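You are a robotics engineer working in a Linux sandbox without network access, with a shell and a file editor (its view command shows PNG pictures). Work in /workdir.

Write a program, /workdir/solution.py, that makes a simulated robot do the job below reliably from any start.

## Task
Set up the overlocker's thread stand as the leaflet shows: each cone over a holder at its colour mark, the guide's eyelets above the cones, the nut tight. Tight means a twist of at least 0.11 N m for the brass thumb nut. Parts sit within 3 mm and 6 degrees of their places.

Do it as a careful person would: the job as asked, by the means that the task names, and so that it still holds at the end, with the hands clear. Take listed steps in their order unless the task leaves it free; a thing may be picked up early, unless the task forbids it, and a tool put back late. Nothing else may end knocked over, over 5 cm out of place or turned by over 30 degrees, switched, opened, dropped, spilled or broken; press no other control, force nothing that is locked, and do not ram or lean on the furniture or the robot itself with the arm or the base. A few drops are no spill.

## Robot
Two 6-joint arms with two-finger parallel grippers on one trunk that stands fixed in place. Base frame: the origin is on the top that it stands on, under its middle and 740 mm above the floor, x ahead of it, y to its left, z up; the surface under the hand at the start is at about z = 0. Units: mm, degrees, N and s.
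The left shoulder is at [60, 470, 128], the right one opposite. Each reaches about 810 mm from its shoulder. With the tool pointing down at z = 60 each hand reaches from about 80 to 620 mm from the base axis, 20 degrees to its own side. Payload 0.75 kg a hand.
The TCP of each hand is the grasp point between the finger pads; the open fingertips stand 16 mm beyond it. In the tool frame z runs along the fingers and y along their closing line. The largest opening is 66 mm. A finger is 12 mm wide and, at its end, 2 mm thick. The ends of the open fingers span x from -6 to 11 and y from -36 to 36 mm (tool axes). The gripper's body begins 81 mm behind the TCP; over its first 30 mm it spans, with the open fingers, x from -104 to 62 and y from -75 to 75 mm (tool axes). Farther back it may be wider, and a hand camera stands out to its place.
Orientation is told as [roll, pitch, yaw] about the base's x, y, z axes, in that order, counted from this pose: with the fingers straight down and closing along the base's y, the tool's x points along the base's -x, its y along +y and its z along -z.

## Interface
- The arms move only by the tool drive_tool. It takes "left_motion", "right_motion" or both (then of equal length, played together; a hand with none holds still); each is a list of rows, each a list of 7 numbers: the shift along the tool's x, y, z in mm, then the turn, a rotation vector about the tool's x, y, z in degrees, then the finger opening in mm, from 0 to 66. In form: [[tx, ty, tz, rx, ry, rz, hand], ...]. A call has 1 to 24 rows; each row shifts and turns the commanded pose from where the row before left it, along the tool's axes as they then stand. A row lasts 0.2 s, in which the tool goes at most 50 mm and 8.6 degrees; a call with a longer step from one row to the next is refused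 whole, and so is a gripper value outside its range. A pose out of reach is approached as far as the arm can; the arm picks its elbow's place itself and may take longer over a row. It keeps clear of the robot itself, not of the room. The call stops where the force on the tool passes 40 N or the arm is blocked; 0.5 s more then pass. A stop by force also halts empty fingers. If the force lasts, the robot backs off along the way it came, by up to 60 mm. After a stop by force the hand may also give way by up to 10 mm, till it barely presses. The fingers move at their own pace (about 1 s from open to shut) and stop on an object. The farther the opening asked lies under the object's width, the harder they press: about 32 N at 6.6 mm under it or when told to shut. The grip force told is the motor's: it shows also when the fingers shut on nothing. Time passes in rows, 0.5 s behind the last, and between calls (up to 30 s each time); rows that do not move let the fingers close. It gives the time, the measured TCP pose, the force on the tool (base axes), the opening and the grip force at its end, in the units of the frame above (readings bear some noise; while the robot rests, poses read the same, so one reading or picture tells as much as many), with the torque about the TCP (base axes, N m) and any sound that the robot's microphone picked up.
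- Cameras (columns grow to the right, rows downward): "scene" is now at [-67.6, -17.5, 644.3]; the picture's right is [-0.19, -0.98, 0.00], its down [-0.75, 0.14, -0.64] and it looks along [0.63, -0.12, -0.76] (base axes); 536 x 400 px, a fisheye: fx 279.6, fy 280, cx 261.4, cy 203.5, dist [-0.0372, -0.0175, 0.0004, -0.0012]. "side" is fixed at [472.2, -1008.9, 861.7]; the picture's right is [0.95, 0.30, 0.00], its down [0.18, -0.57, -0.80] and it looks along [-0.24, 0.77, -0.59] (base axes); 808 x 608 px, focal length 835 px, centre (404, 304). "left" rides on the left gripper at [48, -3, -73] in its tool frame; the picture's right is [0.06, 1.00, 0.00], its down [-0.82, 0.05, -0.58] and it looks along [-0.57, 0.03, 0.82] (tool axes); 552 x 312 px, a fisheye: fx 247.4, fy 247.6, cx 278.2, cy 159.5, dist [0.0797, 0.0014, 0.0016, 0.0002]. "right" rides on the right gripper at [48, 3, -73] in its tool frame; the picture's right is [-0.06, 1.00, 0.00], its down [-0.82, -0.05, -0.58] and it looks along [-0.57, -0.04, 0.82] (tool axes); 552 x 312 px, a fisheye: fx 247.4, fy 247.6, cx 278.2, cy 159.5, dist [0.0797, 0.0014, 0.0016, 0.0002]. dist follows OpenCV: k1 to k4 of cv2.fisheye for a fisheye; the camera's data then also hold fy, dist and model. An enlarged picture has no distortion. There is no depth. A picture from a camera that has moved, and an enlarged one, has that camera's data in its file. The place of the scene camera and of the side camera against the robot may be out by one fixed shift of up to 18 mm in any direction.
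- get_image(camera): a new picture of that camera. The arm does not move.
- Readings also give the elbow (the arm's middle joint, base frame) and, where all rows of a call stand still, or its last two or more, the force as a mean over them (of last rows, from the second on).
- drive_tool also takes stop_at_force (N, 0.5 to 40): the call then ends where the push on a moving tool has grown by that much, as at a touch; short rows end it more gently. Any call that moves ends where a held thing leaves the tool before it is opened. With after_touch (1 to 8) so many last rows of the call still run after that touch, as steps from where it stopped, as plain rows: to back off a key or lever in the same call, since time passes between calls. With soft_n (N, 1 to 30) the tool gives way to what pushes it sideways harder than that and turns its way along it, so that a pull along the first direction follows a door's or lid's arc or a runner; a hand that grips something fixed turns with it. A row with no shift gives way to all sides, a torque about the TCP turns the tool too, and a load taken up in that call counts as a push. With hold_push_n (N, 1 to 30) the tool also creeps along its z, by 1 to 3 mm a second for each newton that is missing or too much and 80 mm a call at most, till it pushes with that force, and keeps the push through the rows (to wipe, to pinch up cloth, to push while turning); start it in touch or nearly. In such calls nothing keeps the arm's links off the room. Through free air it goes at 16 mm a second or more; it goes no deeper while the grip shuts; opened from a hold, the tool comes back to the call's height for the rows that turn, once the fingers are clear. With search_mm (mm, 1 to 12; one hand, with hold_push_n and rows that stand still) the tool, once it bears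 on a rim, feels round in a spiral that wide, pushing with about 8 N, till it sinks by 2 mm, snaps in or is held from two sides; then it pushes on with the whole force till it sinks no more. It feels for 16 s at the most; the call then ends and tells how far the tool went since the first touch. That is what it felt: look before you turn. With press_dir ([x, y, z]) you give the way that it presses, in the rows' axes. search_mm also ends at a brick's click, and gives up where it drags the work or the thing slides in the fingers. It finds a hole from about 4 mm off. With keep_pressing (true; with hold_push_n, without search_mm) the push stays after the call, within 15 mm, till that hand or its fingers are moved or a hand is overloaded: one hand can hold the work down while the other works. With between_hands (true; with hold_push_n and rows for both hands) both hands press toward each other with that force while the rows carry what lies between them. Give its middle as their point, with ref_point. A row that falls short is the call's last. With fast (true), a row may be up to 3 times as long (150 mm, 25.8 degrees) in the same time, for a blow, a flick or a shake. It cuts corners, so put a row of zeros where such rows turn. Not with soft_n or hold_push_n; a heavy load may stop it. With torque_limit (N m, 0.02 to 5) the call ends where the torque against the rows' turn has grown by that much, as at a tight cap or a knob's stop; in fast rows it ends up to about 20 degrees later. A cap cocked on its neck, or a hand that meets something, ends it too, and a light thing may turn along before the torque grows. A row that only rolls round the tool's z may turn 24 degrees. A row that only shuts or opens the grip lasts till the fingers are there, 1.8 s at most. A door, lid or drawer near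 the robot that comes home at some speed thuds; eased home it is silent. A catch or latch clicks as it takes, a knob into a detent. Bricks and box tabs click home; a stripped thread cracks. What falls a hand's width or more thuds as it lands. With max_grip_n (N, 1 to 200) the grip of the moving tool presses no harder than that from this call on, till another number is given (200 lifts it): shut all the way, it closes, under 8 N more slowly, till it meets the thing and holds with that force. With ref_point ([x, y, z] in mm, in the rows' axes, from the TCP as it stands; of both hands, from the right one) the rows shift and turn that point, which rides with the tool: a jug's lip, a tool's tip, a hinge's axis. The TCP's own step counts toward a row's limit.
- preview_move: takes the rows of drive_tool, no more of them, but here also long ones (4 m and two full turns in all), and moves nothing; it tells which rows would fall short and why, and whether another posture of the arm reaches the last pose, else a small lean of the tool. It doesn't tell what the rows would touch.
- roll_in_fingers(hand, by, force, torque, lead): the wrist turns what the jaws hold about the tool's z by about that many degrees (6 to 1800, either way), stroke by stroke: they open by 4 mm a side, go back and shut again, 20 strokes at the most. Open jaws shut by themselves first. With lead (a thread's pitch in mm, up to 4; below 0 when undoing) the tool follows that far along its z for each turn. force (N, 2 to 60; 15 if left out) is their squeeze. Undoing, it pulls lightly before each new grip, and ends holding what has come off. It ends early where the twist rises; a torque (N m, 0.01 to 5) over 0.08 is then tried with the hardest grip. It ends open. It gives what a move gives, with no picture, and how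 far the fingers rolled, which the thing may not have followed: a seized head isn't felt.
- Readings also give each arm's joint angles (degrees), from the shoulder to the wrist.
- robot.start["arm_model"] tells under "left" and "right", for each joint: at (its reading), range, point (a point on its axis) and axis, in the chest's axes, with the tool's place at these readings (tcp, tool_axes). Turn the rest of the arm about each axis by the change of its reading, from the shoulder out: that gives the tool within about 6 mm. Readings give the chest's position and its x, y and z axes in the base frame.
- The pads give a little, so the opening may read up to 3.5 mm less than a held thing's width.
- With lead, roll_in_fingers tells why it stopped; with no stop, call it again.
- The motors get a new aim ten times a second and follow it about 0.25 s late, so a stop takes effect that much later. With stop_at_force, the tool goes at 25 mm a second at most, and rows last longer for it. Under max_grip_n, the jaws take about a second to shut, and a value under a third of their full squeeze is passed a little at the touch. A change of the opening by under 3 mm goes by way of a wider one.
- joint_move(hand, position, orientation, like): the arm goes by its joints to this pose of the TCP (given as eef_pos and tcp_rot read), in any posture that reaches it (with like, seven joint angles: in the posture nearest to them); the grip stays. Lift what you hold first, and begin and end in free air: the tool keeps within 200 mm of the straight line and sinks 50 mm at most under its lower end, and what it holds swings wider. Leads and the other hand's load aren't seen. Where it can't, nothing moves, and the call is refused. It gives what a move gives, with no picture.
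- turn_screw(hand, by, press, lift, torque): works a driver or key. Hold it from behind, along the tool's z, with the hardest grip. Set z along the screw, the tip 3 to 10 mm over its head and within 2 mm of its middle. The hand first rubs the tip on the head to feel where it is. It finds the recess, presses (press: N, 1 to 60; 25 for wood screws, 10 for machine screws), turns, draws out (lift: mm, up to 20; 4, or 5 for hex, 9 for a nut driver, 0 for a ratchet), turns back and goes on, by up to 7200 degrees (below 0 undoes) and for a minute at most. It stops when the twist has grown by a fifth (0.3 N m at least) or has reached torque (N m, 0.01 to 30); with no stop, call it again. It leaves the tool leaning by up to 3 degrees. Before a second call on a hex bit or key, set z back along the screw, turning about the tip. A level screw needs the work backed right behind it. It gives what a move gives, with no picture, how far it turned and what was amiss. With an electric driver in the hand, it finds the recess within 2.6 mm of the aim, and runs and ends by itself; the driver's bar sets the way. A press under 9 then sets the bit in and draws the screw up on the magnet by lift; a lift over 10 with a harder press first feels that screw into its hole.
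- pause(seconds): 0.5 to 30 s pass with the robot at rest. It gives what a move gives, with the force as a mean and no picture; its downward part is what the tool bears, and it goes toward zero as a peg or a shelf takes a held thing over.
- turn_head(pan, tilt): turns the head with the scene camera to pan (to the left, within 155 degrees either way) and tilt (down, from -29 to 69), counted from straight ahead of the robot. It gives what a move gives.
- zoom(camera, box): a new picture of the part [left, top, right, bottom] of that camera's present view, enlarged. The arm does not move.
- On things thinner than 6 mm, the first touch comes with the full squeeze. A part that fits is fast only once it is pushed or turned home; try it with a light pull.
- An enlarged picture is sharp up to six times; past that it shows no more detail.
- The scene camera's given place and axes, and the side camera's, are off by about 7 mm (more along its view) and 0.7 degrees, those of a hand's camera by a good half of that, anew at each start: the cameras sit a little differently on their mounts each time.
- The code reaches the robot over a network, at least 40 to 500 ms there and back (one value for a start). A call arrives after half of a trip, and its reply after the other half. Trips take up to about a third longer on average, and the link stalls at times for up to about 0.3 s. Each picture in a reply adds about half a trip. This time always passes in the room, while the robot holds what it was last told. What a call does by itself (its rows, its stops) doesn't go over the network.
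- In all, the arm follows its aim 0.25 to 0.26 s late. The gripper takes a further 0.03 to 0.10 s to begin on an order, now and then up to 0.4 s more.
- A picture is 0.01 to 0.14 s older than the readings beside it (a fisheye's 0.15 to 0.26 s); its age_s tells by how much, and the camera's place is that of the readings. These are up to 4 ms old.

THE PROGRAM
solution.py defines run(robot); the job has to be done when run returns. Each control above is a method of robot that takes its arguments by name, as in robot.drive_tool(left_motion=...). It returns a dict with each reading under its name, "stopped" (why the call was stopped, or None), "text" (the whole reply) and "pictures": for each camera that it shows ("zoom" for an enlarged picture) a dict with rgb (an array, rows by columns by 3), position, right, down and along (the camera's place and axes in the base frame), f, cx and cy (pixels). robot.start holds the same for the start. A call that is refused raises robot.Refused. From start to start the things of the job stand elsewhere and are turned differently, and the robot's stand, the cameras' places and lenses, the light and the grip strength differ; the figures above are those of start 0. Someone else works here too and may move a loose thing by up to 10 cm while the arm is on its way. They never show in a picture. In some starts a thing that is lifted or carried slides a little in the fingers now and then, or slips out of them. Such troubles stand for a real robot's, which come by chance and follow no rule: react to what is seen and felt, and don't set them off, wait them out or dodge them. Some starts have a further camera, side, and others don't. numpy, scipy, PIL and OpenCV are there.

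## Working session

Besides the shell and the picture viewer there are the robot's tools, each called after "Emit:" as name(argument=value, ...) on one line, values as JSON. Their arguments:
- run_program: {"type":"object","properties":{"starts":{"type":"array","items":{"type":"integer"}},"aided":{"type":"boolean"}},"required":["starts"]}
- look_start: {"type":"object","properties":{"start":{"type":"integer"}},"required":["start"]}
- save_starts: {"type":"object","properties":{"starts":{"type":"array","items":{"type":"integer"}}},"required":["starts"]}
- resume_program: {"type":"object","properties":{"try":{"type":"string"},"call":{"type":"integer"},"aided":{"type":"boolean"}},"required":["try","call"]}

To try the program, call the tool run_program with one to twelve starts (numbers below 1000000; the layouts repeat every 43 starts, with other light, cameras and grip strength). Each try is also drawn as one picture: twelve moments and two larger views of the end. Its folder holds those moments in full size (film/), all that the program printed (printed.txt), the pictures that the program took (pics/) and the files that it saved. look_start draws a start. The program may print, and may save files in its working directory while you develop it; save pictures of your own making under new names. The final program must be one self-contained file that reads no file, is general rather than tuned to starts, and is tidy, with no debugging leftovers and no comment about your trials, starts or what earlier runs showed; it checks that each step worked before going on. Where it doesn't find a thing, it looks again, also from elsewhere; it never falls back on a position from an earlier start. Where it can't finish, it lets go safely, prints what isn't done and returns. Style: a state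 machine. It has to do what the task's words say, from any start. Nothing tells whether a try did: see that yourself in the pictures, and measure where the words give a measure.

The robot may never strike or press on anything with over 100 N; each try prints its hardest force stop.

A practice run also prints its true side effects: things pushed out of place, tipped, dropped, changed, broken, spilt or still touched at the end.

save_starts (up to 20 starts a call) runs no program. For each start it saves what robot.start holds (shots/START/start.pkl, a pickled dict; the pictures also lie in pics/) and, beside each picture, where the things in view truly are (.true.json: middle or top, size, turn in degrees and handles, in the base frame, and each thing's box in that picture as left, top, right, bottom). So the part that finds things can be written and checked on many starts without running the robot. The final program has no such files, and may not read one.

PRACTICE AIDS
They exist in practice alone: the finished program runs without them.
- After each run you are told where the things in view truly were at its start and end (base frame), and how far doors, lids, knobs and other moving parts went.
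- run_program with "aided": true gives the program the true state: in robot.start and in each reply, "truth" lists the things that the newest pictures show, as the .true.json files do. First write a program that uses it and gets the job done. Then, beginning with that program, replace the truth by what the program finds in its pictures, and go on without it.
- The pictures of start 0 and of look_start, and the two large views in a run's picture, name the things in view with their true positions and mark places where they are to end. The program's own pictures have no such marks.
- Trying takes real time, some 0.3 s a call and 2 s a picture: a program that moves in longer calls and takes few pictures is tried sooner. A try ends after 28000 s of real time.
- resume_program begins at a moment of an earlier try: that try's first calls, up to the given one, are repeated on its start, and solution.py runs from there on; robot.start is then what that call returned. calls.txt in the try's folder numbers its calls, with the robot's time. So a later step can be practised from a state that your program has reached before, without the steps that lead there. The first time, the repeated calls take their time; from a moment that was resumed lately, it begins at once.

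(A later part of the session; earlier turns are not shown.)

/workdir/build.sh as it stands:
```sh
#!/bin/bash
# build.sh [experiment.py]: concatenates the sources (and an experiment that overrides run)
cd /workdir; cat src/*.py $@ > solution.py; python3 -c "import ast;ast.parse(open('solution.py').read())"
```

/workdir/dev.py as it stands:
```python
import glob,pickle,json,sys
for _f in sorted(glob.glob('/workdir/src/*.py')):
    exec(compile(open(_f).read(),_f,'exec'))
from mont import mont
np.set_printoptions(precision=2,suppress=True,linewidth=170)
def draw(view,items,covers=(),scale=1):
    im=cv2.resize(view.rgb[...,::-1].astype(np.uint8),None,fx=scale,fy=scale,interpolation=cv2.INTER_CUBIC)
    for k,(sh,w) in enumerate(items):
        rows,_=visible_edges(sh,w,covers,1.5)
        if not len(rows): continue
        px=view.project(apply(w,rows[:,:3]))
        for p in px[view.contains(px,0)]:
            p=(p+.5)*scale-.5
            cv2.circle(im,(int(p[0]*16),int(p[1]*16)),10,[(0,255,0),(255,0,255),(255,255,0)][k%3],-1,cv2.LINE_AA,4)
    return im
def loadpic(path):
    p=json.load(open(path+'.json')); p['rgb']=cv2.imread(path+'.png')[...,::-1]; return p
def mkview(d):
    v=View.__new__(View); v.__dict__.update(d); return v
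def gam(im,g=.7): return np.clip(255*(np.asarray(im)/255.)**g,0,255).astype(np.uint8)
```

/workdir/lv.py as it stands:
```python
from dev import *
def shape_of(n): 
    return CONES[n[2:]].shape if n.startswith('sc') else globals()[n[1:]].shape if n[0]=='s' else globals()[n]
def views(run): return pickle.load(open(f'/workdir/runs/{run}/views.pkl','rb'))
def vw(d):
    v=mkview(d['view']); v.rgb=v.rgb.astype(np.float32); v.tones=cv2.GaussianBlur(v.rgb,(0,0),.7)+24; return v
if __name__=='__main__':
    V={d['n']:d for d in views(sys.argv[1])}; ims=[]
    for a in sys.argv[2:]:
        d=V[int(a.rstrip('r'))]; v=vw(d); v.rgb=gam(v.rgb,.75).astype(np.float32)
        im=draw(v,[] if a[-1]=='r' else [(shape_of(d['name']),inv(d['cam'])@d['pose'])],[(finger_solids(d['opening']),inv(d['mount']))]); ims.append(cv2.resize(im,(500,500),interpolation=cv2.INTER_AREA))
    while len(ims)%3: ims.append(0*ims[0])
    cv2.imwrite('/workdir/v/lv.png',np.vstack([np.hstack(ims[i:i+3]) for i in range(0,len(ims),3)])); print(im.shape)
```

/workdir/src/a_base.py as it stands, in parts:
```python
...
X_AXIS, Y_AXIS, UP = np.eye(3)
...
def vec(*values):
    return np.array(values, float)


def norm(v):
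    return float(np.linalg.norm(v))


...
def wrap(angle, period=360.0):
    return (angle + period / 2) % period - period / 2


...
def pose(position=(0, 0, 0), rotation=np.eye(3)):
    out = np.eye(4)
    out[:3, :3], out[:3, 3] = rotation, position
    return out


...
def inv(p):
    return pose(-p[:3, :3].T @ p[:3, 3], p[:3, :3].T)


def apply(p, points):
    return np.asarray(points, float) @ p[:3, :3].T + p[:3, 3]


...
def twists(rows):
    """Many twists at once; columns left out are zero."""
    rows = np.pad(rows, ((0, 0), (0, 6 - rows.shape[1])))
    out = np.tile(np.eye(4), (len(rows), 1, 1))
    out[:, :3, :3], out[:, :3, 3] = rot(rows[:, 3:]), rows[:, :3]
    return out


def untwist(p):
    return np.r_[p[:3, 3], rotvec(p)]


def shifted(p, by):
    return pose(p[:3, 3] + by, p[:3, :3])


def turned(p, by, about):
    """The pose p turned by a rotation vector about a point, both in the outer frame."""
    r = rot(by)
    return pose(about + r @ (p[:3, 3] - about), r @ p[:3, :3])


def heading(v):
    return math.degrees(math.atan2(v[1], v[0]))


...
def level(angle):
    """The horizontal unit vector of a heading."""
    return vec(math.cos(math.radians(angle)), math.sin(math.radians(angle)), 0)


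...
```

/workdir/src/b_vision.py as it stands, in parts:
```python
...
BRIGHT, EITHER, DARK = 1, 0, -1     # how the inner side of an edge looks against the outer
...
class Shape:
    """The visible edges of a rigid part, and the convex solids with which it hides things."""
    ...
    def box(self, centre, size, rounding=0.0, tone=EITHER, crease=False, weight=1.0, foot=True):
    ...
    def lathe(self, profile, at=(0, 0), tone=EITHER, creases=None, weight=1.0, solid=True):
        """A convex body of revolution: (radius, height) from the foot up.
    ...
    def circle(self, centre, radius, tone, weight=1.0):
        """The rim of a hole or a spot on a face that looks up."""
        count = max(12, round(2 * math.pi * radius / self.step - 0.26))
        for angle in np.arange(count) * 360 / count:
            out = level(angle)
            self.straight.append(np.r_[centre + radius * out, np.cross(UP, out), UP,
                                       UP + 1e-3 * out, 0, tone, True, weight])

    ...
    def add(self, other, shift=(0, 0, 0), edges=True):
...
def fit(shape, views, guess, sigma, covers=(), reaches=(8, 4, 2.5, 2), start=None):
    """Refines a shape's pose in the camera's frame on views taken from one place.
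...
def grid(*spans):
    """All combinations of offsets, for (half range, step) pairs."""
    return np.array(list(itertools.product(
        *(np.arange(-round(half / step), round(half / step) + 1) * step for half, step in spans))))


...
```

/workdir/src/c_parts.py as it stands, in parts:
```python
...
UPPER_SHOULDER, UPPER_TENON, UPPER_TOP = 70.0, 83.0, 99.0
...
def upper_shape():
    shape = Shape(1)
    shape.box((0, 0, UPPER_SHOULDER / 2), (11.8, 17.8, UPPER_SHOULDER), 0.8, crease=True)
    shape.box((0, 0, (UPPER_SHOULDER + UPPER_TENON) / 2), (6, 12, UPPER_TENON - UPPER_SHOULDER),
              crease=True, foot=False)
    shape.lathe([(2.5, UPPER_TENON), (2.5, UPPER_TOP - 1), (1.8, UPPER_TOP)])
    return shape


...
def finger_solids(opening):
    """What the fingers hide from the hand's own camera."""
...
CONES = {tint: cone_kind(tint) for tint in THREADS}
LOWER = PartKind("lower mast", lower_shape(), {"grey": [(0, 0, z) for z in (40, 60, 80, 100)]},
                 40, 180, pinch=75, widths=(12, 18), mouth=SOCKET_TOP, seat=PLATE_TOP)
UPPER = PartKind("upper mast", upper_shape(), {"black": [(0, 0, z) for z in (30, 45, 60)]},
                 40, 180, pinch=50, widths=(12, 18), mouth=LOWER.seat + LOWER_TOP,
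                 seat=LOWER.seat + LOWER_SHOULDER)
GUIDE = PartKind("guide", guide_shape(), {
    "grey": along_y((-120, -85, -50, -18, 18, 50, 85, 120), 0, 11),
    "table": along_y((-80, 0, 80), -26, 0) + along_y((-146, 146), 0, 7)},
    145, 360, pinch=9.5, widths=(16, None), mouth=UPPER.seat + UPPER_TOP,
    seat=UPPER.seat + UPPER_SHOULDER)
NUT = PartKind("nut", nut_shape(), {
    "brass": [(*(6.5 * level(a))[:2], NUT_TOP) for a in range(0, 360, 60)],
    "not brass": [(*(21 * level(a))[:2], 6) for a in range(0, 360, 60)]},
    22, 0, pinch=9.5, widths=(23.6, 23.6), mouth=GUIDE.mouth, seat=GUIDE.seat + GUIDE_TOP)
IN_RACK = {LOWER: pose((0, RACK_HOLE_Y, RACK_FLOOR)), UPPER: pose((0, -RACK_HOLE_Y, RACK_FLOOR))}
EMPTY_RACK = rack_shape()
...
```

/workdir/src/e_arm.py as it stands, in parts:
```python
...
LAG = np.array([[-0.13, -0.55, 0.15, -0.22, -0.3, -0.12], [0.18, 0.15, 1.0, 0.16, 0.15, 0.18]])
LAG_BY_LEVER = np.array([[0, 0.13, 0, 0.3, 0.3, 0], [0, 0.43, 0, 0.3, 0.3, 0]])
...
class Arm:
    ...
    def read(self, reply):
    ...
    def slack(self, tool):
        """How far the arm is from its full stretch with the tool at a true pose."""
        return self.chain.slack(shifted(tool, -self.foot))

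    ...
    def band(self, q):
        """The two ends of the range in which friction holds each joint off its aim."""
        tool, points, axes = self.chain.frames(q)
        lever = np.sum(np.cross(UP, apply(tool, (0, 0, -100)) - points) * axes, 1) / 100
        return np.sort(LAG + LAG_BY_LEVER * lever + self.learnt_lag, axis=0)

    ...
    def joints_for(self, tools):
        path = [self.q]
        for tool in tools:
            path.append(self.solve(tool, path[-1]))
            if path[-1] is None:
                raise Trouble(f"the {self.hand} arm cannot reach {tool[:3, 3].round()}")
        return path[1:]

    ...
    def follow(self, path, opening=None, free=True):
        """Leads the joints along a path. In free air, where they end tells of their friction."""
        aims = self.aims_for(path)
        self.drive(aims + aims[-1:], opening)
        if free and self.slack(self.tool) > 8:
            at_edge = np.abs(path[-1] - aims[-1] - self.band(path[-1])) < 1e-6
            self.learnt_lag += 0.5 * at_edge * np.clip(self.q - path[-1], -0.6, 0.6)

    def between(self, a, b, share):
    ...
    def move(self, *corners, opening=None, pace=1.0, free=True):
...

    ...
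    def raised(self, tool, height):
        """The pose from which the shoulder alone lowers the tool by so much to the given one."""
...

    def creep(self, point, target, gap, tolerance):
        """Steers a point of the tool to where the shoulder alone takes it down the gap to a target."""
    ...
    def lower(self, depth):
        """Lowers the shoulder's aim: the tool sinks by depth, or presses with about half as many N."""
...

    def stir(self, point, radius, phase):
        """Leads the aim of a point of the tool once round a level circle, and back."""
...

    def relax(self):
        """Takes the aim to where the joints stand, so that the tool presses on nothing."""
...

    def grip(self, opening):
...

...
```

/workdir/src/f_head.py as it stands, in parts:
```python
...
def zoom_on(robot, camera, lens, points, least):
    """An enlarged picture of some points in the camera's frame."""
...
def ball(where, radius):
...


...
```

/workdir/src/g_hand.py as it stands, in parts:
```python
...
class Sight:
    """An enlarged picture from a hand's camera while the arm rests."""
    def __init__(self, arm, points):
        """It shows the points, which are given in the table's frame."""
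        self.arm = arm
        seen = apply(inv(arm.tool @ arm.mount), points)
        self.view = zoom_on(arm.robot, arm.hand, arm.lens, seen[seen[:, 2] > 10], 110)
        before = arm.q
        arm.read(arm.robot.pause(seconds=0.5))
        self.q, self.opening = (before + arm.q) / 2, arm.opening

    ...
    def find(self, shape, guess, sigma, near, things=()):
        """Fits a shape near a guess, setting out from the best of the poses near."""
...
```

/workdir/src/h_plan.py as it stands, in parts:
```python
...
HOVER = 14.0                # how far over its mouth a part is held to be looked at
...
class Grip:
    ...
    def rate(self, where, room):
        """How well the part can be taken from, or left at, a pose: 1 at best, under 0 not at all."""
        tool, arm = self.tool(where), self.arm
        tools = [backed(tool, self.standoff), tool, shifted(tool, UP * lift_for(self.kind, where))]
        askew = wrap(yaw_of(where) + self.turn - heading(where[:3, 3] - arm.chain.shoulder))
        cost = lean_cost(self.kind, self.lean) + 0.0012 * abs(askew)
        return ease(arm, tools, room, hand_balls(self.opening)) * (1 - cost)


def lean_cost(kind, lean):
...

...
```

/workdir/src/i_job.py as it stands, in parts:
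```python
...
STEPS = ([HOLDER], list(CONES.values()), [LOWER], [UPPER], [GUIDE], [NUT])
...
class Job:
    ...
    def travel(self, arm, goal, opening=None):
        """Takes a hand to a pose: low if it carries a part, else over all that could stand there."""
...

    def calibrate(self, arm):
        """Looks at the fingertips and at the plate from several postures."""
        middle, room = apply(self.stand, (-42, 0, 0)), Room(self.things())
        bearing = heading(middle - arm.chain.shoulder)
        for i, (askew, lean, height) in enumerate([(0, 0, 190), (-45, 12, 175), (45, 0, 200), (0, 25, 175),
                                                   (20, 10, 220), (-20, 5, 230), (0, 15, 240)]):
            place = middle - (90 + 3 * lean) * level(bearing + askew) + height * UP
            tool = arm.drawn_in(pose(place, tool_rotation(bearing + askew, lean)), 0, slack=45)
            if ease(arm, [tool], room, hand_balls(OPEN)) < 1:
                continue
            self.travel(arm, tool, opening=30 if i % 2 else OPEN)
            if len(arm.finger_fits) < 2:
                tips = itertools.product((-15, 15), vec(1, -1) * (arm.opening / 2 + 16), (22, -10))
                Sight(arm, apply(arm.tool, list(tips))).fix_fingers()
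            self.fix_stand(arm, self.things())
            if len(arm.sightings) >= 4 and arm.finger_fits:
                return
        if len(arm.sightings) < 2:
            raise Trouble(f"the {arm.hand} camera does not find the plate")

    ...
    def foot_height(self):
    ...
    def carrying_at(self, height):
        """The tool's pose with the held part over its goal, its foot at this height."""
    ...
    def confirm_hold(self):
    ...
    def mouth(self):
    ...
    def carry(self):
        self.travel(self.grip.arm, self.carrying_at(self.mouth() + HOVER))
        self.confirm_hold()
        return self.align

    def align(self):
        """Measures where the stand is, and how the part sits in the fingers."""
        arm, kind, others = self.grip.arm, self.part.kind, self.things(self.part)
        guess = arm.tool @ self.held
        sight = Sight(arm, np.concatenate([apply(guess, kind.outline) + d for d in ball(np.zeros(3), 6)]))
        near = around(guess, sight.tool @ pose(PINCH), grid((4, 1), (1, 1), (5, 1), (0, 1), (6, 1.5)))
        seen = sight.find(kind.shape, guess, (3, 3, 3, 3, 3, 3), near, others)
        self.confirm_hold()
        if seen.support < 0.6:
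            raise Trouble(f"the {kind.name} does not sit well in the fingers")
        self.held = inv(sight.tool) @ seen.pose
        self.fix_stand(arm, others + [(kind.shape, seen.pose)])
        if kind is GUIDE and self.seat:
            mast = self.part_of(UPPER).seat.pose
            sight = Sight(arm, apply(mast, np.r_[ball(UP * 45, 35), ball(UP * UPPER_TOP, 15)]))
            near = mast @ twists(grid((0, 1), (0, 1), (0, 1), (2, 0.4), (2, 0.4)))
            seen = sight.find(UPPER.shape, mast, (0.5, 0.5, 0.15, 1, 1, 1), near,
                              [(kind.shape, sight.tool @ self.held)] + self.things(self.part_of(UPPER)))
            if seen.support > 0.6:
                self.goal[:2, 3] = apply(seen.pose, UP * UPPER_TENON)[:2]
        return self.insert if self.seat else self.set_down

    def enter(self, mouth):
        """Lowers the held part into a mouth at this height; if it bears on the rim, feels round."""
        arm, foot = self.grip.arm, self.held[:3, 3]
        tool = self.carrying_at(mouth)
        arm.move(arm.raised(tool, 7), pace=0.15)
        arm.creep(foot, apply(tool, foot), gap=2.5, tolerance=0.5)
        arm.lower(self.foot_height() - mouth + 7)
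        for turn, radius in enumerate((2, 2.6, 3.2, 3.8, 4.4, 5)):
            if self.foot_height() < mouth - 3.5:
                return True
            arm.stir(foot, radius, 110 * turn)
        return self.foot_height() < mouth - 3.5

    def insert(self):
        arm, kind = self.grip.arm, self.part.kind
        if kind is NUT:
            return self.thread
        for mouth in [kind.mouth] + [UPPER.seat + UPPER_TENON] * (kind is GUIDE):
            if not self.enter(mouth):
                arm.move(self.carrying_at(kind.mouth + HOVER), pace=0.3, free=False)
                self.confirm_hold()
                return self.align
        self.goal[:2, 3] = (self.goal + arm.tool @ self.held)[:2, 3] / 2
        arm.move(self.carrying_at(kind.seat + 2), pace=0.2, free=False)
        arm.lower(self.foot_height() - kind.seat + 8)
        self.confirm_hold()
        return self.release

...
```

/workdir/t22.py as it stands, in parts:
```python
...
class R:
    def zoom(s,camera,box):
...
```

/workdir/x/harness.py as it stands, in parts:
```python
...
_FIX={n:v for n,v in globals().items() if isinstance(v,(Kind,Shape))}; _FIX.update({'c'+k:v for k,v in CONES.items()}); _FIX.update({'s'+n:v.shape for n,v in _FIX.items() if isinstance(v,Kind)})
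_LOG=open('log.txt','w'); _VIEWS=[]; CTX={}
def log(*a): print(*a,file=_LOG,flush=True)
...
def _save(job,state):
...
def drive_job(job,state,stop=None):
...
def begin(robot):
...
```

View /workdir/v/lv.png

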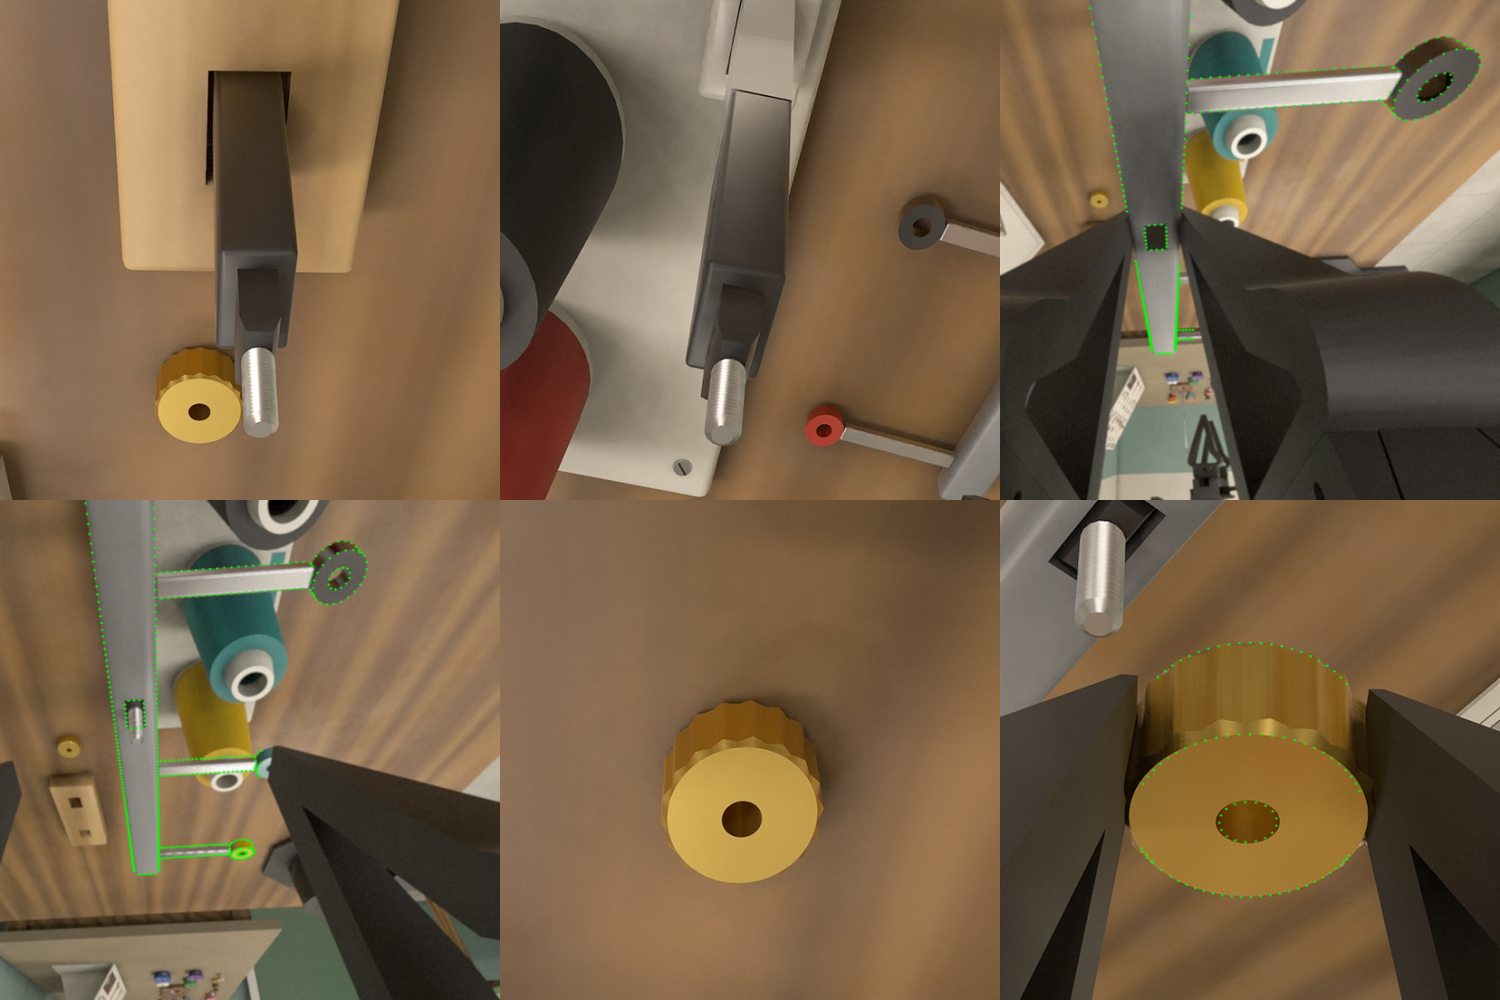

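```bash
cd /workdir && python3 - <<'E'
p='src/e_arm.py'; s=open(p).read()
s=s.replace("        return np.sort(LAG + LAG_BY_LEVER * lever + self.learnt_lag, axis=0)","        return LAG + LAG_BY_LEVER * lever + self.learnt_lag")
s=s.replace('''            self.learnt_lag += 0.5 * at_edge * np.clip(self.q - path[-1], -0.6, 0.6)
''','''            low, high = LAG + self.learnt_lag + 0.4 * at_edge * np.clip(self.q - path[-1], -0.6, 0.6)
            half = np.maximum(high - low, 0.4 * (LAG[1] - LAG[0])) / 2
            self.learnt_lag = np.clip((low + high) / 2 + np.outer((-1, 1), half) - LAG, -1.2, 1.2)
''')
open(p,'w').write(s)
p='src/g_hand.py'; s=open(p).read()
s=s.replace('''        self.view = zoom_on(arm.robot, arm.hand, arm.lens, seen[seen[:, 2] > 10], 110)
''','''        least = np.clip(20000 / norm(seen.mean(0)), 110, 300)
        self.view = zoom_on(arm.robot, arm.hand, arm.lens, seen[seen[:, 2] > 10], least)
''')
open(p,'w').write(s)
p='src/h_plan.py'; s=open(p).read()
s=s.replace('''        cost = lean_cost(self.kind, self.lean) + 0.0012 * abs(askew)
''','''        cost = lean_cost(self.kind, self.lean) + 0.0012 * abs(askew) + 0.004 * max(0, 50 - arm.slack(tool))
''')
open(p,'w').write(s)
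p='src/c_parts.py'; s=open(p).read()
s=s.replace('''    shape.box((0, 0, (UPPER_SHOULDER + UPPER_TENON) / 2), (6, 12, UPPER_TENON - UPPER_SHOULDER),
              crease=True, foot=False)
    shape.lathe([(2.5, UPPER_TENON), (2.5, UPPER_TOP - 1), (1.8, UPPER_TOP)])''','''    shape.box((0, 0, (UPPER_SHOULDER + UPPER_TENON - 1) / 2), (6, 12, UPPER_TENON - 1 - UPPER_SHOULDER),
              crease=True, foot=False)
    shape.lathe([(2.5, UPPER_TENON), (2.5, UPPER_TOP - 1), (1.5, UPPER_TOP)])''')
s=s.replace('''IN_RACK = {''','''# What the guide and the nut go onto, with its frame at the tip of the stud.
MATES = {kind: Shape().add(first.shape, UP * (first.seat - kind.mouth))
         .add(second.shape, UP * (second.seat - kind.mouth))
         for kind, first, second in ((GUIDE, LOWER, UPPER), (NUT, UPPER, GUIDE))}
IN_RACK = {''')
open(p,'w').write(s)
p='src/i_job.py'; s=open(p).read()
i=s.index("        if kind is GUIDE and self.seat:"); j=s.index("    def insert(self):")
s=s[:i]+'''        if self.seat and kind in MATES:
            self.fix_stud(arm, [(kind.shape, arm.tool @ self.held)])
        return self.insert if self.seat else self.set_down

    def enter(self, mouth):
        """Lowers the held part into a mouth at this height; if it bears on the rim, tries beside."""
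        arm, foot = self.grip.arm, self.held[:3, 3]
        tool = self.carrying_at(mouth)
        arm.move(arm.raised(tool, 7), pace=0.15)
        hops = [1.7 * level(a) for a in range(0, 360, 60)]
        if mouth < self.part.kind.mouth:
            hops = [y * Y_AXIS for y in (1.4, -1.4, 2.8, -2.8)]
        for hop in [np.zeros(3)] + hops:
            arm.creep(foot, apply(tool, foot) + self.goal[:3, :3] @ hop, gap=2.5, tolerance=0.5)
            arm.lower(self.foot_height() - mouth + 8)
            for turn, radius in enumerate((2.5, 4)):
                if self.foot_height() > mouth - 3.5:
                    arm.stir(foot, radius, 180 * turn)
            if self.foot_height() < mouth - 3.5:
                return True
            arm.lower(-4)
        return False

'''+s[j:]
s=s.replace('''    def calibrate(self, arm):''','''    def fix_stud(self, arm, things):
        """Corrects the arm by where its camera sees the stud, which leans a little with the masts."""
        shape = MATES[self.part.kind]
        stud = self.stand @ pose(NUT.mouth * UP)
        sight = Sight(arm, apply(stud, np.r_[ball(np.zeros(3), 25), ball(-45 * UP, 45)]))
        others = [(part.kind.shape, part.pose) for part in self.parts if part.kind in STEPS[1]]
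        near = stud @ twists(grid((4, 1), (4, 1), (4, 1)))
        seen = sight.find(shape, stud, (2, 2, 2, 0.8, 0.8, 2), near, things + others)
        if seen.support > 0.6 and seen.count > 40:
            arm.foot = arm.foot + (stud - seen.pose)[:3, 3]

    def calibrate(self, arm):''')
s=s.replace('''        self.travel(self.grip.arm, self.carrying_at(self.mouth() + HOVER))
''','''        hover = self.carrying_at(self.mouth() + HOVER)
        if self.seat and self.part.kind is GUIDE:       # it would hide the stud
            hover = shifted(hover, -22 * self.goal[:3, 0])
        self.travel(self.grip.arm, hover)
''')
s=s.replace('''                arm.move(self.carrying_at(kind.mouth + HOVER), pace=0.3, free=False)
                self.confirm_hold()
                return self.align''','''                arm.move(self.carrying_at(kind.mouth + HOVER), pace=0.3, free=False)
                return self.carry''')
s=s.replace("        arm.move(arm.raised(tool, 7), pace=0.15)\n        hops","        if mouth == self.part.kind.mouth:\n            arm.move(shifted(tool, HOVER * UP), pace=0.3)\n        arm.move(arm.raised(tool, 7), pace=0.15)\n        hops")
open(p,'w').write(s)
p='x/harness.py'; s=open(p).read()
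s=s.replace("_LOG=open","_FIX.update({'mate'+k.name:v for k,v in MATES.items()})\n_LOG=open")
open(p,'w').write(s)
p='lv.py'; s=open(p).read()
s=s.replace("    return CONES","    if n.startswith('mate'): return MATES[GUIDE if 'guide' in n else NUT]\n    return CONES")
open(p,'w').write(s)
E
cat > x/nut1.py <<'E'
def run(robot):
    CTX['views']=True
    job,state=begin(robot); a=job.grip.arm; a.learnt_lag*=0
    drive_job(job,job.carry,'thread'); r=job.robot
    foot=job.held[:3,3]; tool=job.carrying_at(205)
    a.move(a.raised(tool,7),pace=.15); a.creep(foot,apply(tool,foot),gap=2.5,tolerance=.5); a.lower(job.foot_height()-205+6)
    def rep(t): print(t,(a.tool@job.held)[:3,3]-job.goal[:3,3],'T',a.torque,'e',a.q-a.aim,a.opening,a.reply['stopped'] or '')
    rep('down'); job.z=job.foot_height(); _save(job,'thread'); print('ck',r.n)
    r.zoom(camera='left',box=[178,60,378,260])
    c=(a.tool@job.held)[:3,3]; base=a.tool
    b=wrap(heading(c-a.chain.shoulder)-heading(-base[:3,0])); print('bearing off',b)
    def at(ang,dz): return shifted(turned(base,UP*(b+ang),c),UP*dz)
    def arc(a0,a1,dz,free): a.follow(a.joints_for([at(x,dz) for x in np.linspace(a0,a1,int(abs(a1-a0)/7.5)+2)[1:]]),free=free)
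    arc(-b,-35,-3,False); rep('first')
    for k in range(6):
        a.relax(); a.grip(32); arc(-35,35,0,True); rep('back'); a.grip(0); rep('grip'); arc(35,-35,-1,False); rep('turned')
    a.relax(); a.grip(32); arc(-35,0,0,True); r.zoom(camera='left',box=[178,60,378,260])
E
echo runs/016_start1/ck/500.pkl | sed 's#^#/workdir/#' > resume.txt; ./build.sh x/harness.py x/nut1.py; sed -n 498,504p runs/016_start1/calls.txt
```

```text
498 901.4 s drive_tool
499 903.4 s drive_tool
500 910.2 s drive_tool
501 910.6 s zoom
502 912.2 s pause
503 912.8 s zoom
504 914.3 s pause
```

Emit:
resume_program(try="016_start1", call=500)

```text
start 1: the program ran to its end; ended at 1010 s after 53 calls; force stops 0; side effects: none; picture: runs/017_start1/film.png
truly, at the start (base frame, mm): white cone holder middle [99.0, 261.0, 20.0], turned 93.0 degrees; white cone holder middle [198.0, 223.0, 20.0], turned -167.0 degrees; white cone holder middle [320.0, 272.0, 20.0], turned -85.0 degrees; white cone holder middle [240.0, 372.0, 20.0], turned -118.0 degrees; yellow thread cone middle [454.0, -283.0, 55.0], turned 62.0 degrees; teal thread cone middle [167.0, -191.0, 55.0], turned 147.0 degrees; black thread cone middle [369.0, -370.0, 55.0], turned -81.0 degrees; red thread cone middle [264.0, -243.0, 55.0], turned -79.0 degrees; silver lower mast middle [440.0, 335.0, 59.0], turned -90.0 degrees; black upper mast middle [440.0, 265.0, 53.0], turned -90.0 degrees; grey thread guide middle [452.0, -13.0, 7.0], turned -95.0 degrees; brass thumb nut middle [432.0, 188.0, 6.0], turned 20.0 degrees
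truly, at the end (base frame, mm): white cone holder middle [295.0, 118.0, 36.0], turned 117.0 degrees; white cone holder middle [295.0, -40.0, 36.0], turned -145.0 degrees; white cone holder middle [294.0, -117.0, 36.0], turned -115.0 degrees; white cone holder middle [294.0, 39.0, 36.0], turned -150.0 degrees; yellow thread cone middle [296.0, 118.0, 71.0], turned 104.0 degrees; teal thread cone middle [293.0, 39.0, 71.0], turned 144.0 degrees; black thread cone middle [295.0, -40.0, 71.0], turned -37.0 degrees; red thread cone middle [294.0, -118.0, 71.0], turned -73.0 degrees; silver lower mast middle [353.0, 0.0, 71.0], turned -90.0 degrees; black upper mast middle [347.0, 0.0, 156.0], turned -90.0 degrees; grey thread guide middle [314.0, 1.0, 180.0], turned -90.0 degrees; brass thumb nut middle [545.0, 2.0, 6.0], turned 30.0 degrees; leaflet middle [651.0, 73.0, 133.0], turned -86.0 degrees
end t920 calls 507 seated 11 troubles 0
down [ 0.69 -0.41 12.9 ] T [-0.22 -0.14  0.05] e [ 0.29  0.23 -0.74 -0.06  0.3   0.35] 21.9 
ck 517
bearing off -1.4370928835210748
first [ 1.82 -3.28 10.94] T [-0.12 -0.25  0.15] e [ 0.45  0.78  0.15 -0.35 -0.14  0.71] 21.9 
back [ 2.34 -3.51 14.65] T [-0.41 -0.07 -0.11] e [ 0.05  1.3  -0.9   0.01  0.58 -0.1 ] 31.8 
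grip [ 2.24 -3.61 14.65] T [0.18 0.01 0.03] e [ 0.06  1.31 -0.93  0.01  0.59 -0.08] 0.0 
turned [ 1.64 -2.01 14.54] T [-0.23 -0.3   0.14] e [ 0.29  0.82 -0.01 -0.11  0.26  0.71] 0.0 
back [ 1.47 -3.08 15.09] T [-0.38 -0.09 -0.13] e [ 0.15  0.96 -0.16 -0.1   0.21  0.25] 32.1 
grip [ 1.35 -3.31 15.2 ] T [-0.05 -0.12  0.03] e [ 0.14  0.93 -0.14 -0.01  0.16  0.25] 0.0 
turned [ 0.7  -2.29 14.34] T [ 0.   -0.05  0.04] e [ 0.48  0.7   0.21 -0.37 -0.04  0.83] 0.0 
back [ 2.34 -2.21 14.84] T [-0.38 -0.08 -0.16] e [ 0.05  1.26 -0.69 -0.08  0.51  0.13] 32.1 
grip [ 2.24 -2.31 14.74] T [ 0.12 -0.03  0.03] e [ 0.06  1.27 -0.68 -0.08  0.5   0.15] 0.0 
turned [-0.29 -1.77 15.4 ] T [-0.27 -0.31  0.13] e [ 0.49  0.98 -0.39 -0.26  0.53  0.81] 0.0 
back [ 1.15 -1.51 16.71] T [-0.39 -0.1  -0.1 ] e [ 0.09  0.77 -0.02 -0.06  0.09  0.27] 32.1 
grip [ 1.33 -1.81 16.44] T [0.19 0.04 0.02] e [ 0.11  1.32 -0.98 -0.12  0.78  0.21] 0.0 
turned [ 1.12 -1.58 13.11] T [-0.3  -0.27  0.15] e [ 0.31  0.83  0.1  -0.14 -0.1   0.74] 0.0 
back [ 0.65 -1.73 13.6 ] T [-0.39 -0.1  -0.13] e [ 0.12  0.97 -0.1   0.04  0.11  0.21] 32.1 
grip [ 0.98 -2.36 14.53] T [-0.24 -0.25  0.02] e [ 0.12  1.15 -0.59  0.04  0.29  0.27] 0.0 
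turned [ 0.87 -1.33 12.93] T [-0.25 -0.28  0.14] e [ 0.5   1.18 -0.62 -0.62  0.42  0.85] 0.0 
back [ 2.05 -1.68 13.98] T [-0.38 -0.1  -0.1 ] e [-0.03  1.44 -1.06  0.15  0.56  0.03] 32.1 
grip [ 1.64 -1.76 13.61] T [-0.37 -0.1  -0.11] e [ 0.07  1.88 -1.82 -0.    1.21  0.06] 0.0 
turned [ 0.89 -0.77 13.4 ] T [-0.22 -0.32  0.12] e [ 0.25  0.88  0.07 -0.05 -0.01  0.67] 0.0
```

```bash
cd /workdir && cat runs/017_start1/log.txt | cut -c1-150; ls runs/017_start1/pics | grep png | tail -8; ls runs/017_start1/film; python3 - <<'E'
import cv2,glob,numpy as np
f=sorted(glob.glob('/workdir/runs/017_start1/pics/*zoom*.png'))[-5:]
ims=[cv2.resize(cv2.imread(x),(500,500)) for x in f]; ims+=[0*ims[0]]*(6-len(ims))
cv2.imwrite('/workdir/v/lv.png',np.vstack([np.hstack(ims[:3]),np.hstack(ims[3:])]))
E
```

```text
#500 t0 r0 carry
   move#501 l 3 [351.   1. 238.] err [-0.2 -4.  -1.2] slack 26 g 21.9
#501 t913 r4 align
   find#503 sNUT 0.85 n83 [-0.73 -2.34 -1.29 -1.65  1.37 -0.  ]
   stand False [0. 0. 0. 0. 0. 0.]
   find#507 matenut 0.90 n275 [ 0.5   0.63 -0.77  0.23  0.28 -0.17]
#507 t920 r15 insert
#507 t920 r15 thread
   move#508 l 1 [349.   3. 232.] err [ 1.6 -1.5 -0.6] slack 29 g 21.9
   creep True calls 8 [ 1.12 -0.65  6.57] -> [-0.22  0.63  3.25]
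   lower 9.3 [  0.14  -0.79 202.9    0.8   -0.38   0.21] F [-12.7  17.8  -3.4] g 21.9
   !! 521 drive_tool None ['heard: thud']
556_zoom.png
558_zoom.png
560_zoom.png
573_zoom.png
609_zoom.png
00_0s.png
01_40s.png
02_84s.png
03_126s.png
04_181s.png
05_257s.png
06_320s.png
07_440s.png
08_603s.png
09_747s.png
10_875s.png
11_1010s.png
```

View /workdir/v/lv.png

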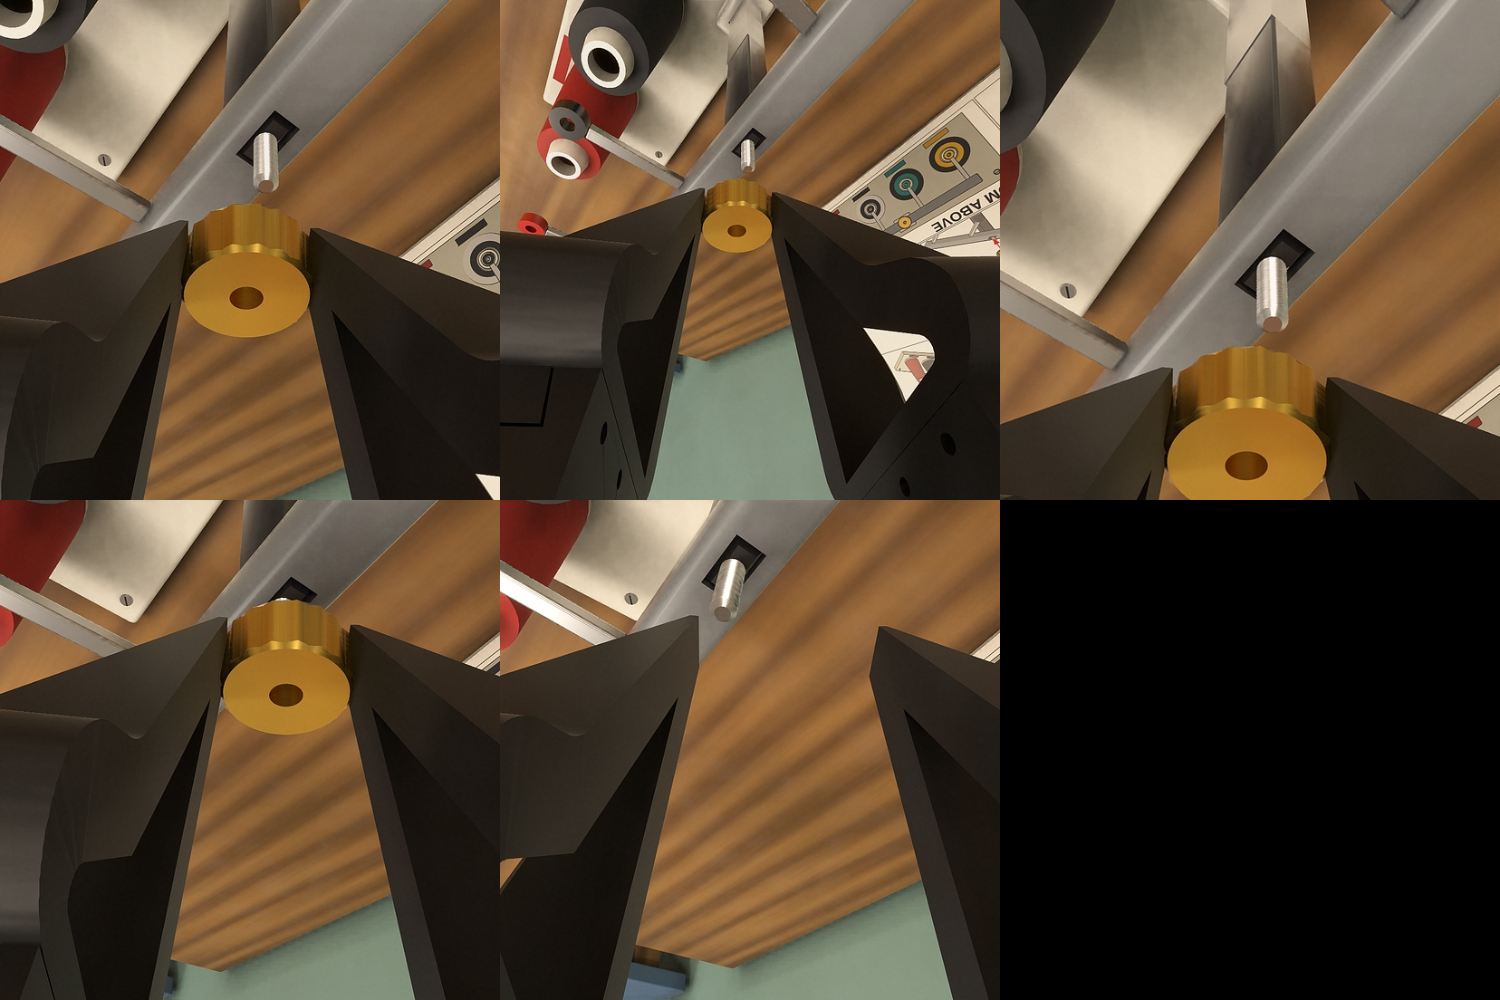

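```bash
cd /workdir && ls v | head -50; ls runs/003_start3/pics | grep png | head -20
```

```text
a.png
b.png
lv.png
000_left.png
000_right.png
000_scene.png
000_side.png
001_zoom.png
002_zoom.png
003_zoom.png
004_zoom.png
005_zoom.png
006_zoom.png
007_zoom.png
008_zoom.png
009_zoom.png
010_zoom.png
011_zoom.png
012_zoom.png
013_zoom.png
```

```bash
cd /workdir && python3 - <<'E'
import cv2,glob,numpy as np
f=sorted(glob.glob('/workdir/runs/003_start3/pics/*zoom.png'))[:24]
ims=[cv2.putText(cv2.resize(cv2.imread(x),(200,150)),x[-12:-9],(5,20),0,.6,(0,0,255),2) for x in f]; ims+=[0*ims[0]]*(24-len(ims))
cv2.imwrite('/workdir/v/lv.png',np.vstack([np.hstack(ims[i:i+6]) for i in range(0,24,6)]))
E
```

```text
(no output)
```

View /workdir/v/lv.png

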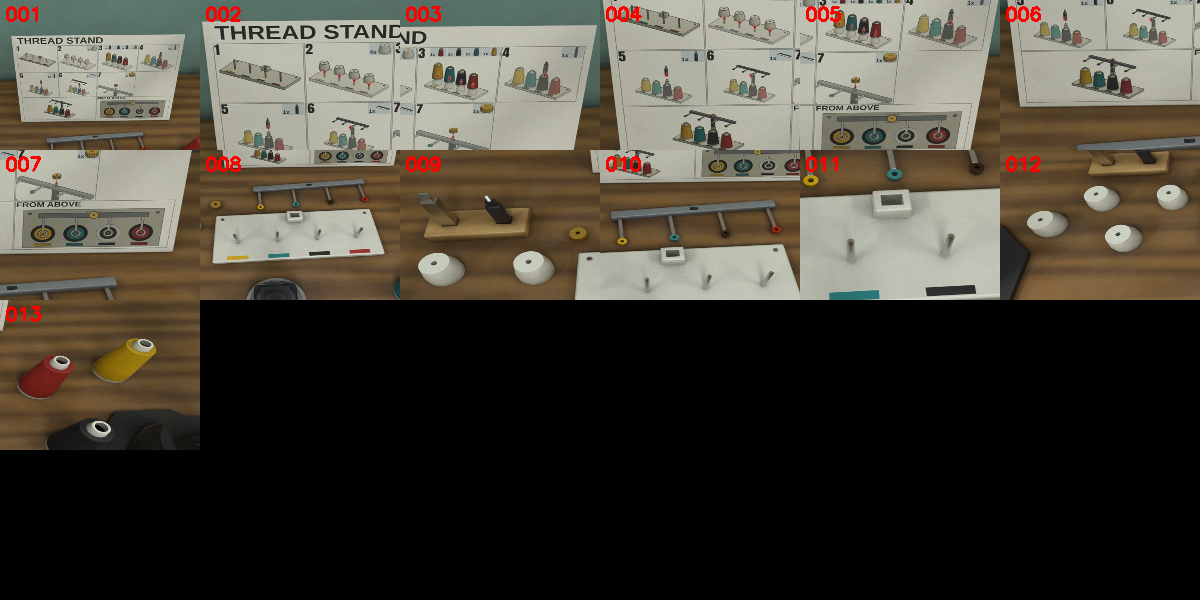

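```bash
cd /workdir && cat > x/nutlib.py <<'E'
def tru(r,cam='scene'):
    T=r.get_image(camera=cam).get('truth',[]); T=T.get('things',T) if isinstance(T,dict) else T; o=''
    for k in('nut','upper','lower','guide'):
        for t in T:
            if k in t['name']: o+=f" {k[0]}{vec(*t['centre'])} y{t.get('yaw')} t{t.get('tilt')}"
    return o
E
cat > x/nut2.py <<'E'
def run(robot):
    job,state=begin(robot); a=job.grip.arm; r=job.robot
    def rep(t): print(t,(a.tool@job.held)[:3,3]-job.goal[:3,3],a.opening,a.reply['stopped'] or '',tru(r,'left'))
    rep('down'); print(r.last.get('truth'))
    c=(a.tool@job.held)[:3,3]; base=a.tool
    def at(ang,dz): return shifted(turned(base,UP*ang,c),UP*dz)
    def arc(a0,a1,dz,free): a.follow(a.joints_for([at(x,dz) for x in np.linspace(a0,a1,int(abs(a1-a0)/7.5)+2)[1:]]),free=free)
    a.lower(6); rep('press')
    for k in range(5): arc(-10*k,-10*k-10,-1,False); rep('turn')
    a.relax(); rep('relax'); a.grip(26); rep('open'); a.read(r.pause(seconds=1)); rep('wait')
E
echo /workdir/runs/017_start1/ck/517.pkl > resume.txt; ./build.sh x/harness.py x/nutlib.py x/nut2.py; sed -n 515,519p runs/017_start1/calls.txt
```

```text
515 930.9 s drive_tool
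516 932.2 s drive_tool
517 934.3 s drive_tool
518 934.7 s zoom
519 937.0 s drive_tool
```

Emit:
resume_program(try="017_start1", call=517, aided=true)

```text
start 1: the program crashed; ended at 937 s after 2 calls; force stops 0; side effects: ts nut is still touched; picture: runs/018_start1/film.png
truly, at the start (base frame, mm): white cone holder middle [99.0, 261.0, 20.0], turned 93.0 degrees; white cone holder middle [198.0, 223.0, 20.0], turned -167.0 degrees; white cone holder middle [320.0, 272.0, 20.0], turned -85.0 degrees; white cone holder middle [240.0, 372.0, 20.0], turned -118.0 degrees; yellow thread cone middle [454.0, -283.0, 55.0], turned 62.0 degrees; teal thread cone middle [167.0, -191.0, 55.0], turned 147.0 degrees; black thread cone middle [369.0, -370.0, 55.0], turned -81.0 degrees; red thread cone middle [264.0, -243.0, 55.0], turned -79.0 degrees; silver lower mast middle [440.0, 335.0, 59.0], turned -90.0 degrees; black upper mast middle [440.0, 265.0, 53.0], turned -90.0 degrees; grey thread guide middle [452.0, -13.0, 7.0], turned -95.0 degrees; brass thumb nut middle [432.0, 188.0, 6.0], turned 20.0 degrees
truly, at the end (base frame, mm): white cone holder middle [294.0, 39.0, 36.0], turned -150.0 degrees; yellow thread cone middle [296.0, 118.0, 71.0], turned 104.0 degrees; teal thread cone middle [293.0, 39.0, 71.0], turned 144.0 degrees; black thread cone middle [295.0, -40.0, 71.0], turned -37.0 degrees; red thread cone middle [294.0, -118.0, 71.0], turned -73.0 degrees; silver lower mast middle [356.0, 0.0, 71.0], turned -90.0 degrees; black upper mast middle [356.0, -1.0, 155.0], turned -90.0 degrees; grey thread guide middle [327.0, -1.0, 183.0], turned -90.0 degrees; brass thumb nut middle [356.0, 0.0, 211.0], turned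 50.0 degrees; leaflet middle [651.0, 73.0, 133.0], turned -86.0 degrees
0.0 t3 u[356.   0. 155.] y-90.0 t0 l[355.   0.  71.] y-90.0 t0 g[326.   0. 183.] y-90.0 t0
[{'name': 'white cone holder', 'centre': [294.0, 39.0, 36.0], 'size': [46.0, 46.0, 40.0], 'yaw': -150.0, 'tilt': 0, 'foot_top_z': [16.0, 56.0]}, {'name': 'yellow thread cone', 'centre': [296.0, 118.0, 71.0], 'size': [58.0, 55.0, 110.0], 'yaw': 104.0, 'tilt': 0, 'foot_top_z': [16.0, 126.0]}, {'name': 'teal thread cone', 'centre': [293.0, 39.0, 71.0], 'size': [58.0, 55.0, 110.0], 'yaw': 144.0, 'tilt': 0, 'foot_top_z': [16.0, 126.0]}, {'name': 'black thread cone', 'centre': [295.0, -40.0, 71.0], 'size': [58.0, 55.0, 110.0], 'yaw': -37.0, 'tilt': 0, 'foot_top_z': [16.0, 126.0]}, {'name': 'red thread cone', 'centre': [294.0, -118.0, 71.0], 'size': [58.0, 55.0, 110.0], 'yaw': -73.0, 'tilt': 0, 'foot_top_z': [16.0, 126.0]}, {'name': 'silver lower mast', 'centre': [355.0, 0.0, 71.0], 'size': [18.0, 12.0, 110.0], 'yaw': -90.0, 'tilt': 0, 'foot_top_z': [16.0, 126.0]}, {'name': 'black upper mast', 'centre': [356.0, 0.0, 155.0], 'size': [18.0, 12.0, 99.0], 'yaw': -90.0, 'tilt': 0, 'foot_top_z': [106.0, 205.0]}, {'name': 'grey thread guide', 'centre': [326.0, 0.0, 183.0], 'size': [260.0, 75.0, 14.0], 'yaw': -90.0, 'tilt': 0, 'foot_top_z': [175.0, 191.0]}, {'name': 'brass thumb nut', 'centre': [355.0, 1.0, 211.0], 'size': [24.0, 23.0, 12.0], 'yaw': 50.0, 'tilt': 3, 'foot_top_z': [204.0, 217.0]}, {'name': 'leaflet', 'centre': [651.0, 73.0, 133.0], 'size': [420.0, 193.0, 265.0], 'yaw': -86.0, 'tilt': 0, 'foot_top_z': [0.0, 265.0]}]
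Traceback (most recent call last):
  File "solution.py", line 1863, in run
    a.lower(6); rep('press')
    ~~~~~~~^^^
  File "solution.py", line 1811, in g
    b=before(s,*a,**k) if before else None; r=f(s,*a,**k); after(s,r,b,*a,**k); return r
                                                           ~~~~~^^^^^^^^^^^^^^
  File "solution.py", line 1824, in <lambda>
    _wrap(Arm,'lower',lambda s,r,b,d:log(f'   lower {d:.1f}',_pos(s),'F',s.force,'g',s.opening))
                                                             ~~~~^^^
  File "solution.py", line 1823, in _pos
    j=CTX['job']; return (untwist(inv(pose([*j.goal[:2,3],0],j.goal[:3,:3]))@s.tool@j.held) if j.held is not None else s.tool[:3,3].round(1))
      ~~~^^^^^^^
KeyError: 'job'
```

```bash
cd /workdir && cat > t32.py <<'E'
from lv import *
D=[d for r in('016_start1','017_start1') for d in views(r) if d['name']=='sNUT']
def mk(rt,rb,rs,rh):
    s=Shape(.7); s.lathe([(rb,0),(rs,rs-rb+.01),(rs,12-(rs-rt)-.01),(rt,12)],creases={3:EITHER}); s.circle(vec(0,0,12),rh,DARK); return s
from scipy.optimize import minimize
def ev(p,show=False):
    c=0
    for d in D:
        v=vw(d); b=inv(d['cam']); cov=[(finger_solids(d['opening']),inv(d['mount']))]
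        f=fit(mk(*p),[v],b@d['guess'],(8,8,8,8,8,1),cov,(8,5,4,3,3),start=b@d['pose']); c+=f.spread-2*f.support
        if show: print(d['n'],round(f.support,2),f.count,round(f.spread,2),untwist(inv(d['guess'])@d['cam']@f.pose))
    return c
for p in [(11,11.79,11.8,2.75),(11,11,11.6,2.75),(11,11.3,11.6,2.75),(10.8,10.8,11.5,2.7),(10.5,10.5,11.3,2.6),(11,11,11.3,2.75)]: print(p,round(ev(p,True),2))
d=D[1]; v=vw(d); cv2.imwrite('v/lv.png',cv2.resize(gam(v.rgb,.6)[130:470,120:440,::-1],None,fx=2.5,fy=2.5,interpolation=cv2.INTER_CUBIC))
E
python3 t32.py
```

```text
492 0.83 217 0.71 [-1.03 -0.74 -1.26 -0.42  0.03 -0.01]
502 0.74 106 0.73 [-0.8  -2.68 -1.59 -1.95  1.27 -0.  ]
503 0.88 124 0.59 [-0.8  -2.65 -1.57 -1.97  1.21 -0.  ]
(11, 11.79, 11.8, 2.75) -2.87
492 0.84 217 0.67 [-0.93 -0.21 -0.69  0.37 -0.17 -0.  ]
502 0.76 104 0.45 [-0.39 -0.48  0.12 -0.41  0.62 -0.  ]
503 0.94 128 0.5 [-0.38 -0.49  0.11 -0.39  0.59 -0.  ]
(11, 11, 11.6, 2.75) -3.48
492 0.85 219 0.71 [-0.98 -0.3  -0.78  0.23  0.01 -0.  ]
502 0.78 109 0.61 [-0.52 -1.21 -0.45 -0.93  0.78 -0.  ]
503 0.93 131 0.54 [-0.54 -1.21 -0.45 -0.94  0.81 -0.  ]
(11, 11.3, 11.6, 2.75) -3.25
492 0.86 220 0.69 [-0.69  0.92  1.28 -0.12 -0.18 -0.  ]
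502 0.76 105 0.59 [-0.24  0.15  0.79 -0.89  0.84 -0.  ]
503 0.91 127 0.52 [-0.22  0.27  0.89 -0.81  0.77 -0.  ]
(10.8, 10.8, 11.5, 2.7) -3.28
492 0.8 199 0.69 [-0.4   2.63  4.18 -0.69  0.07 -0.  ]
502 0.71 105 0.66 [ 0.01  1.3   1.97 -1.13  1.5  -0.  ]
503 0.87 129 0.59 [ 0.05  1.49  2.13 -1.27  1.15 -0.  ]
(10.5, 10.5, 11.3, 2.6) -2.82
492 0.83 215 0.69 [-1.09 -0.41 -0.96  0.18  0.41  0.  ]
502 0.78 107 0.41 [-0.34 -0.26  0.29 -0.25  0.53 -0.  ]
503 0.94 129 0.47 [-0.32 -0.2   0.35 -0.17  0.51 -0.  ]
(11, 11, 11.3, 2.75) -3.54
```

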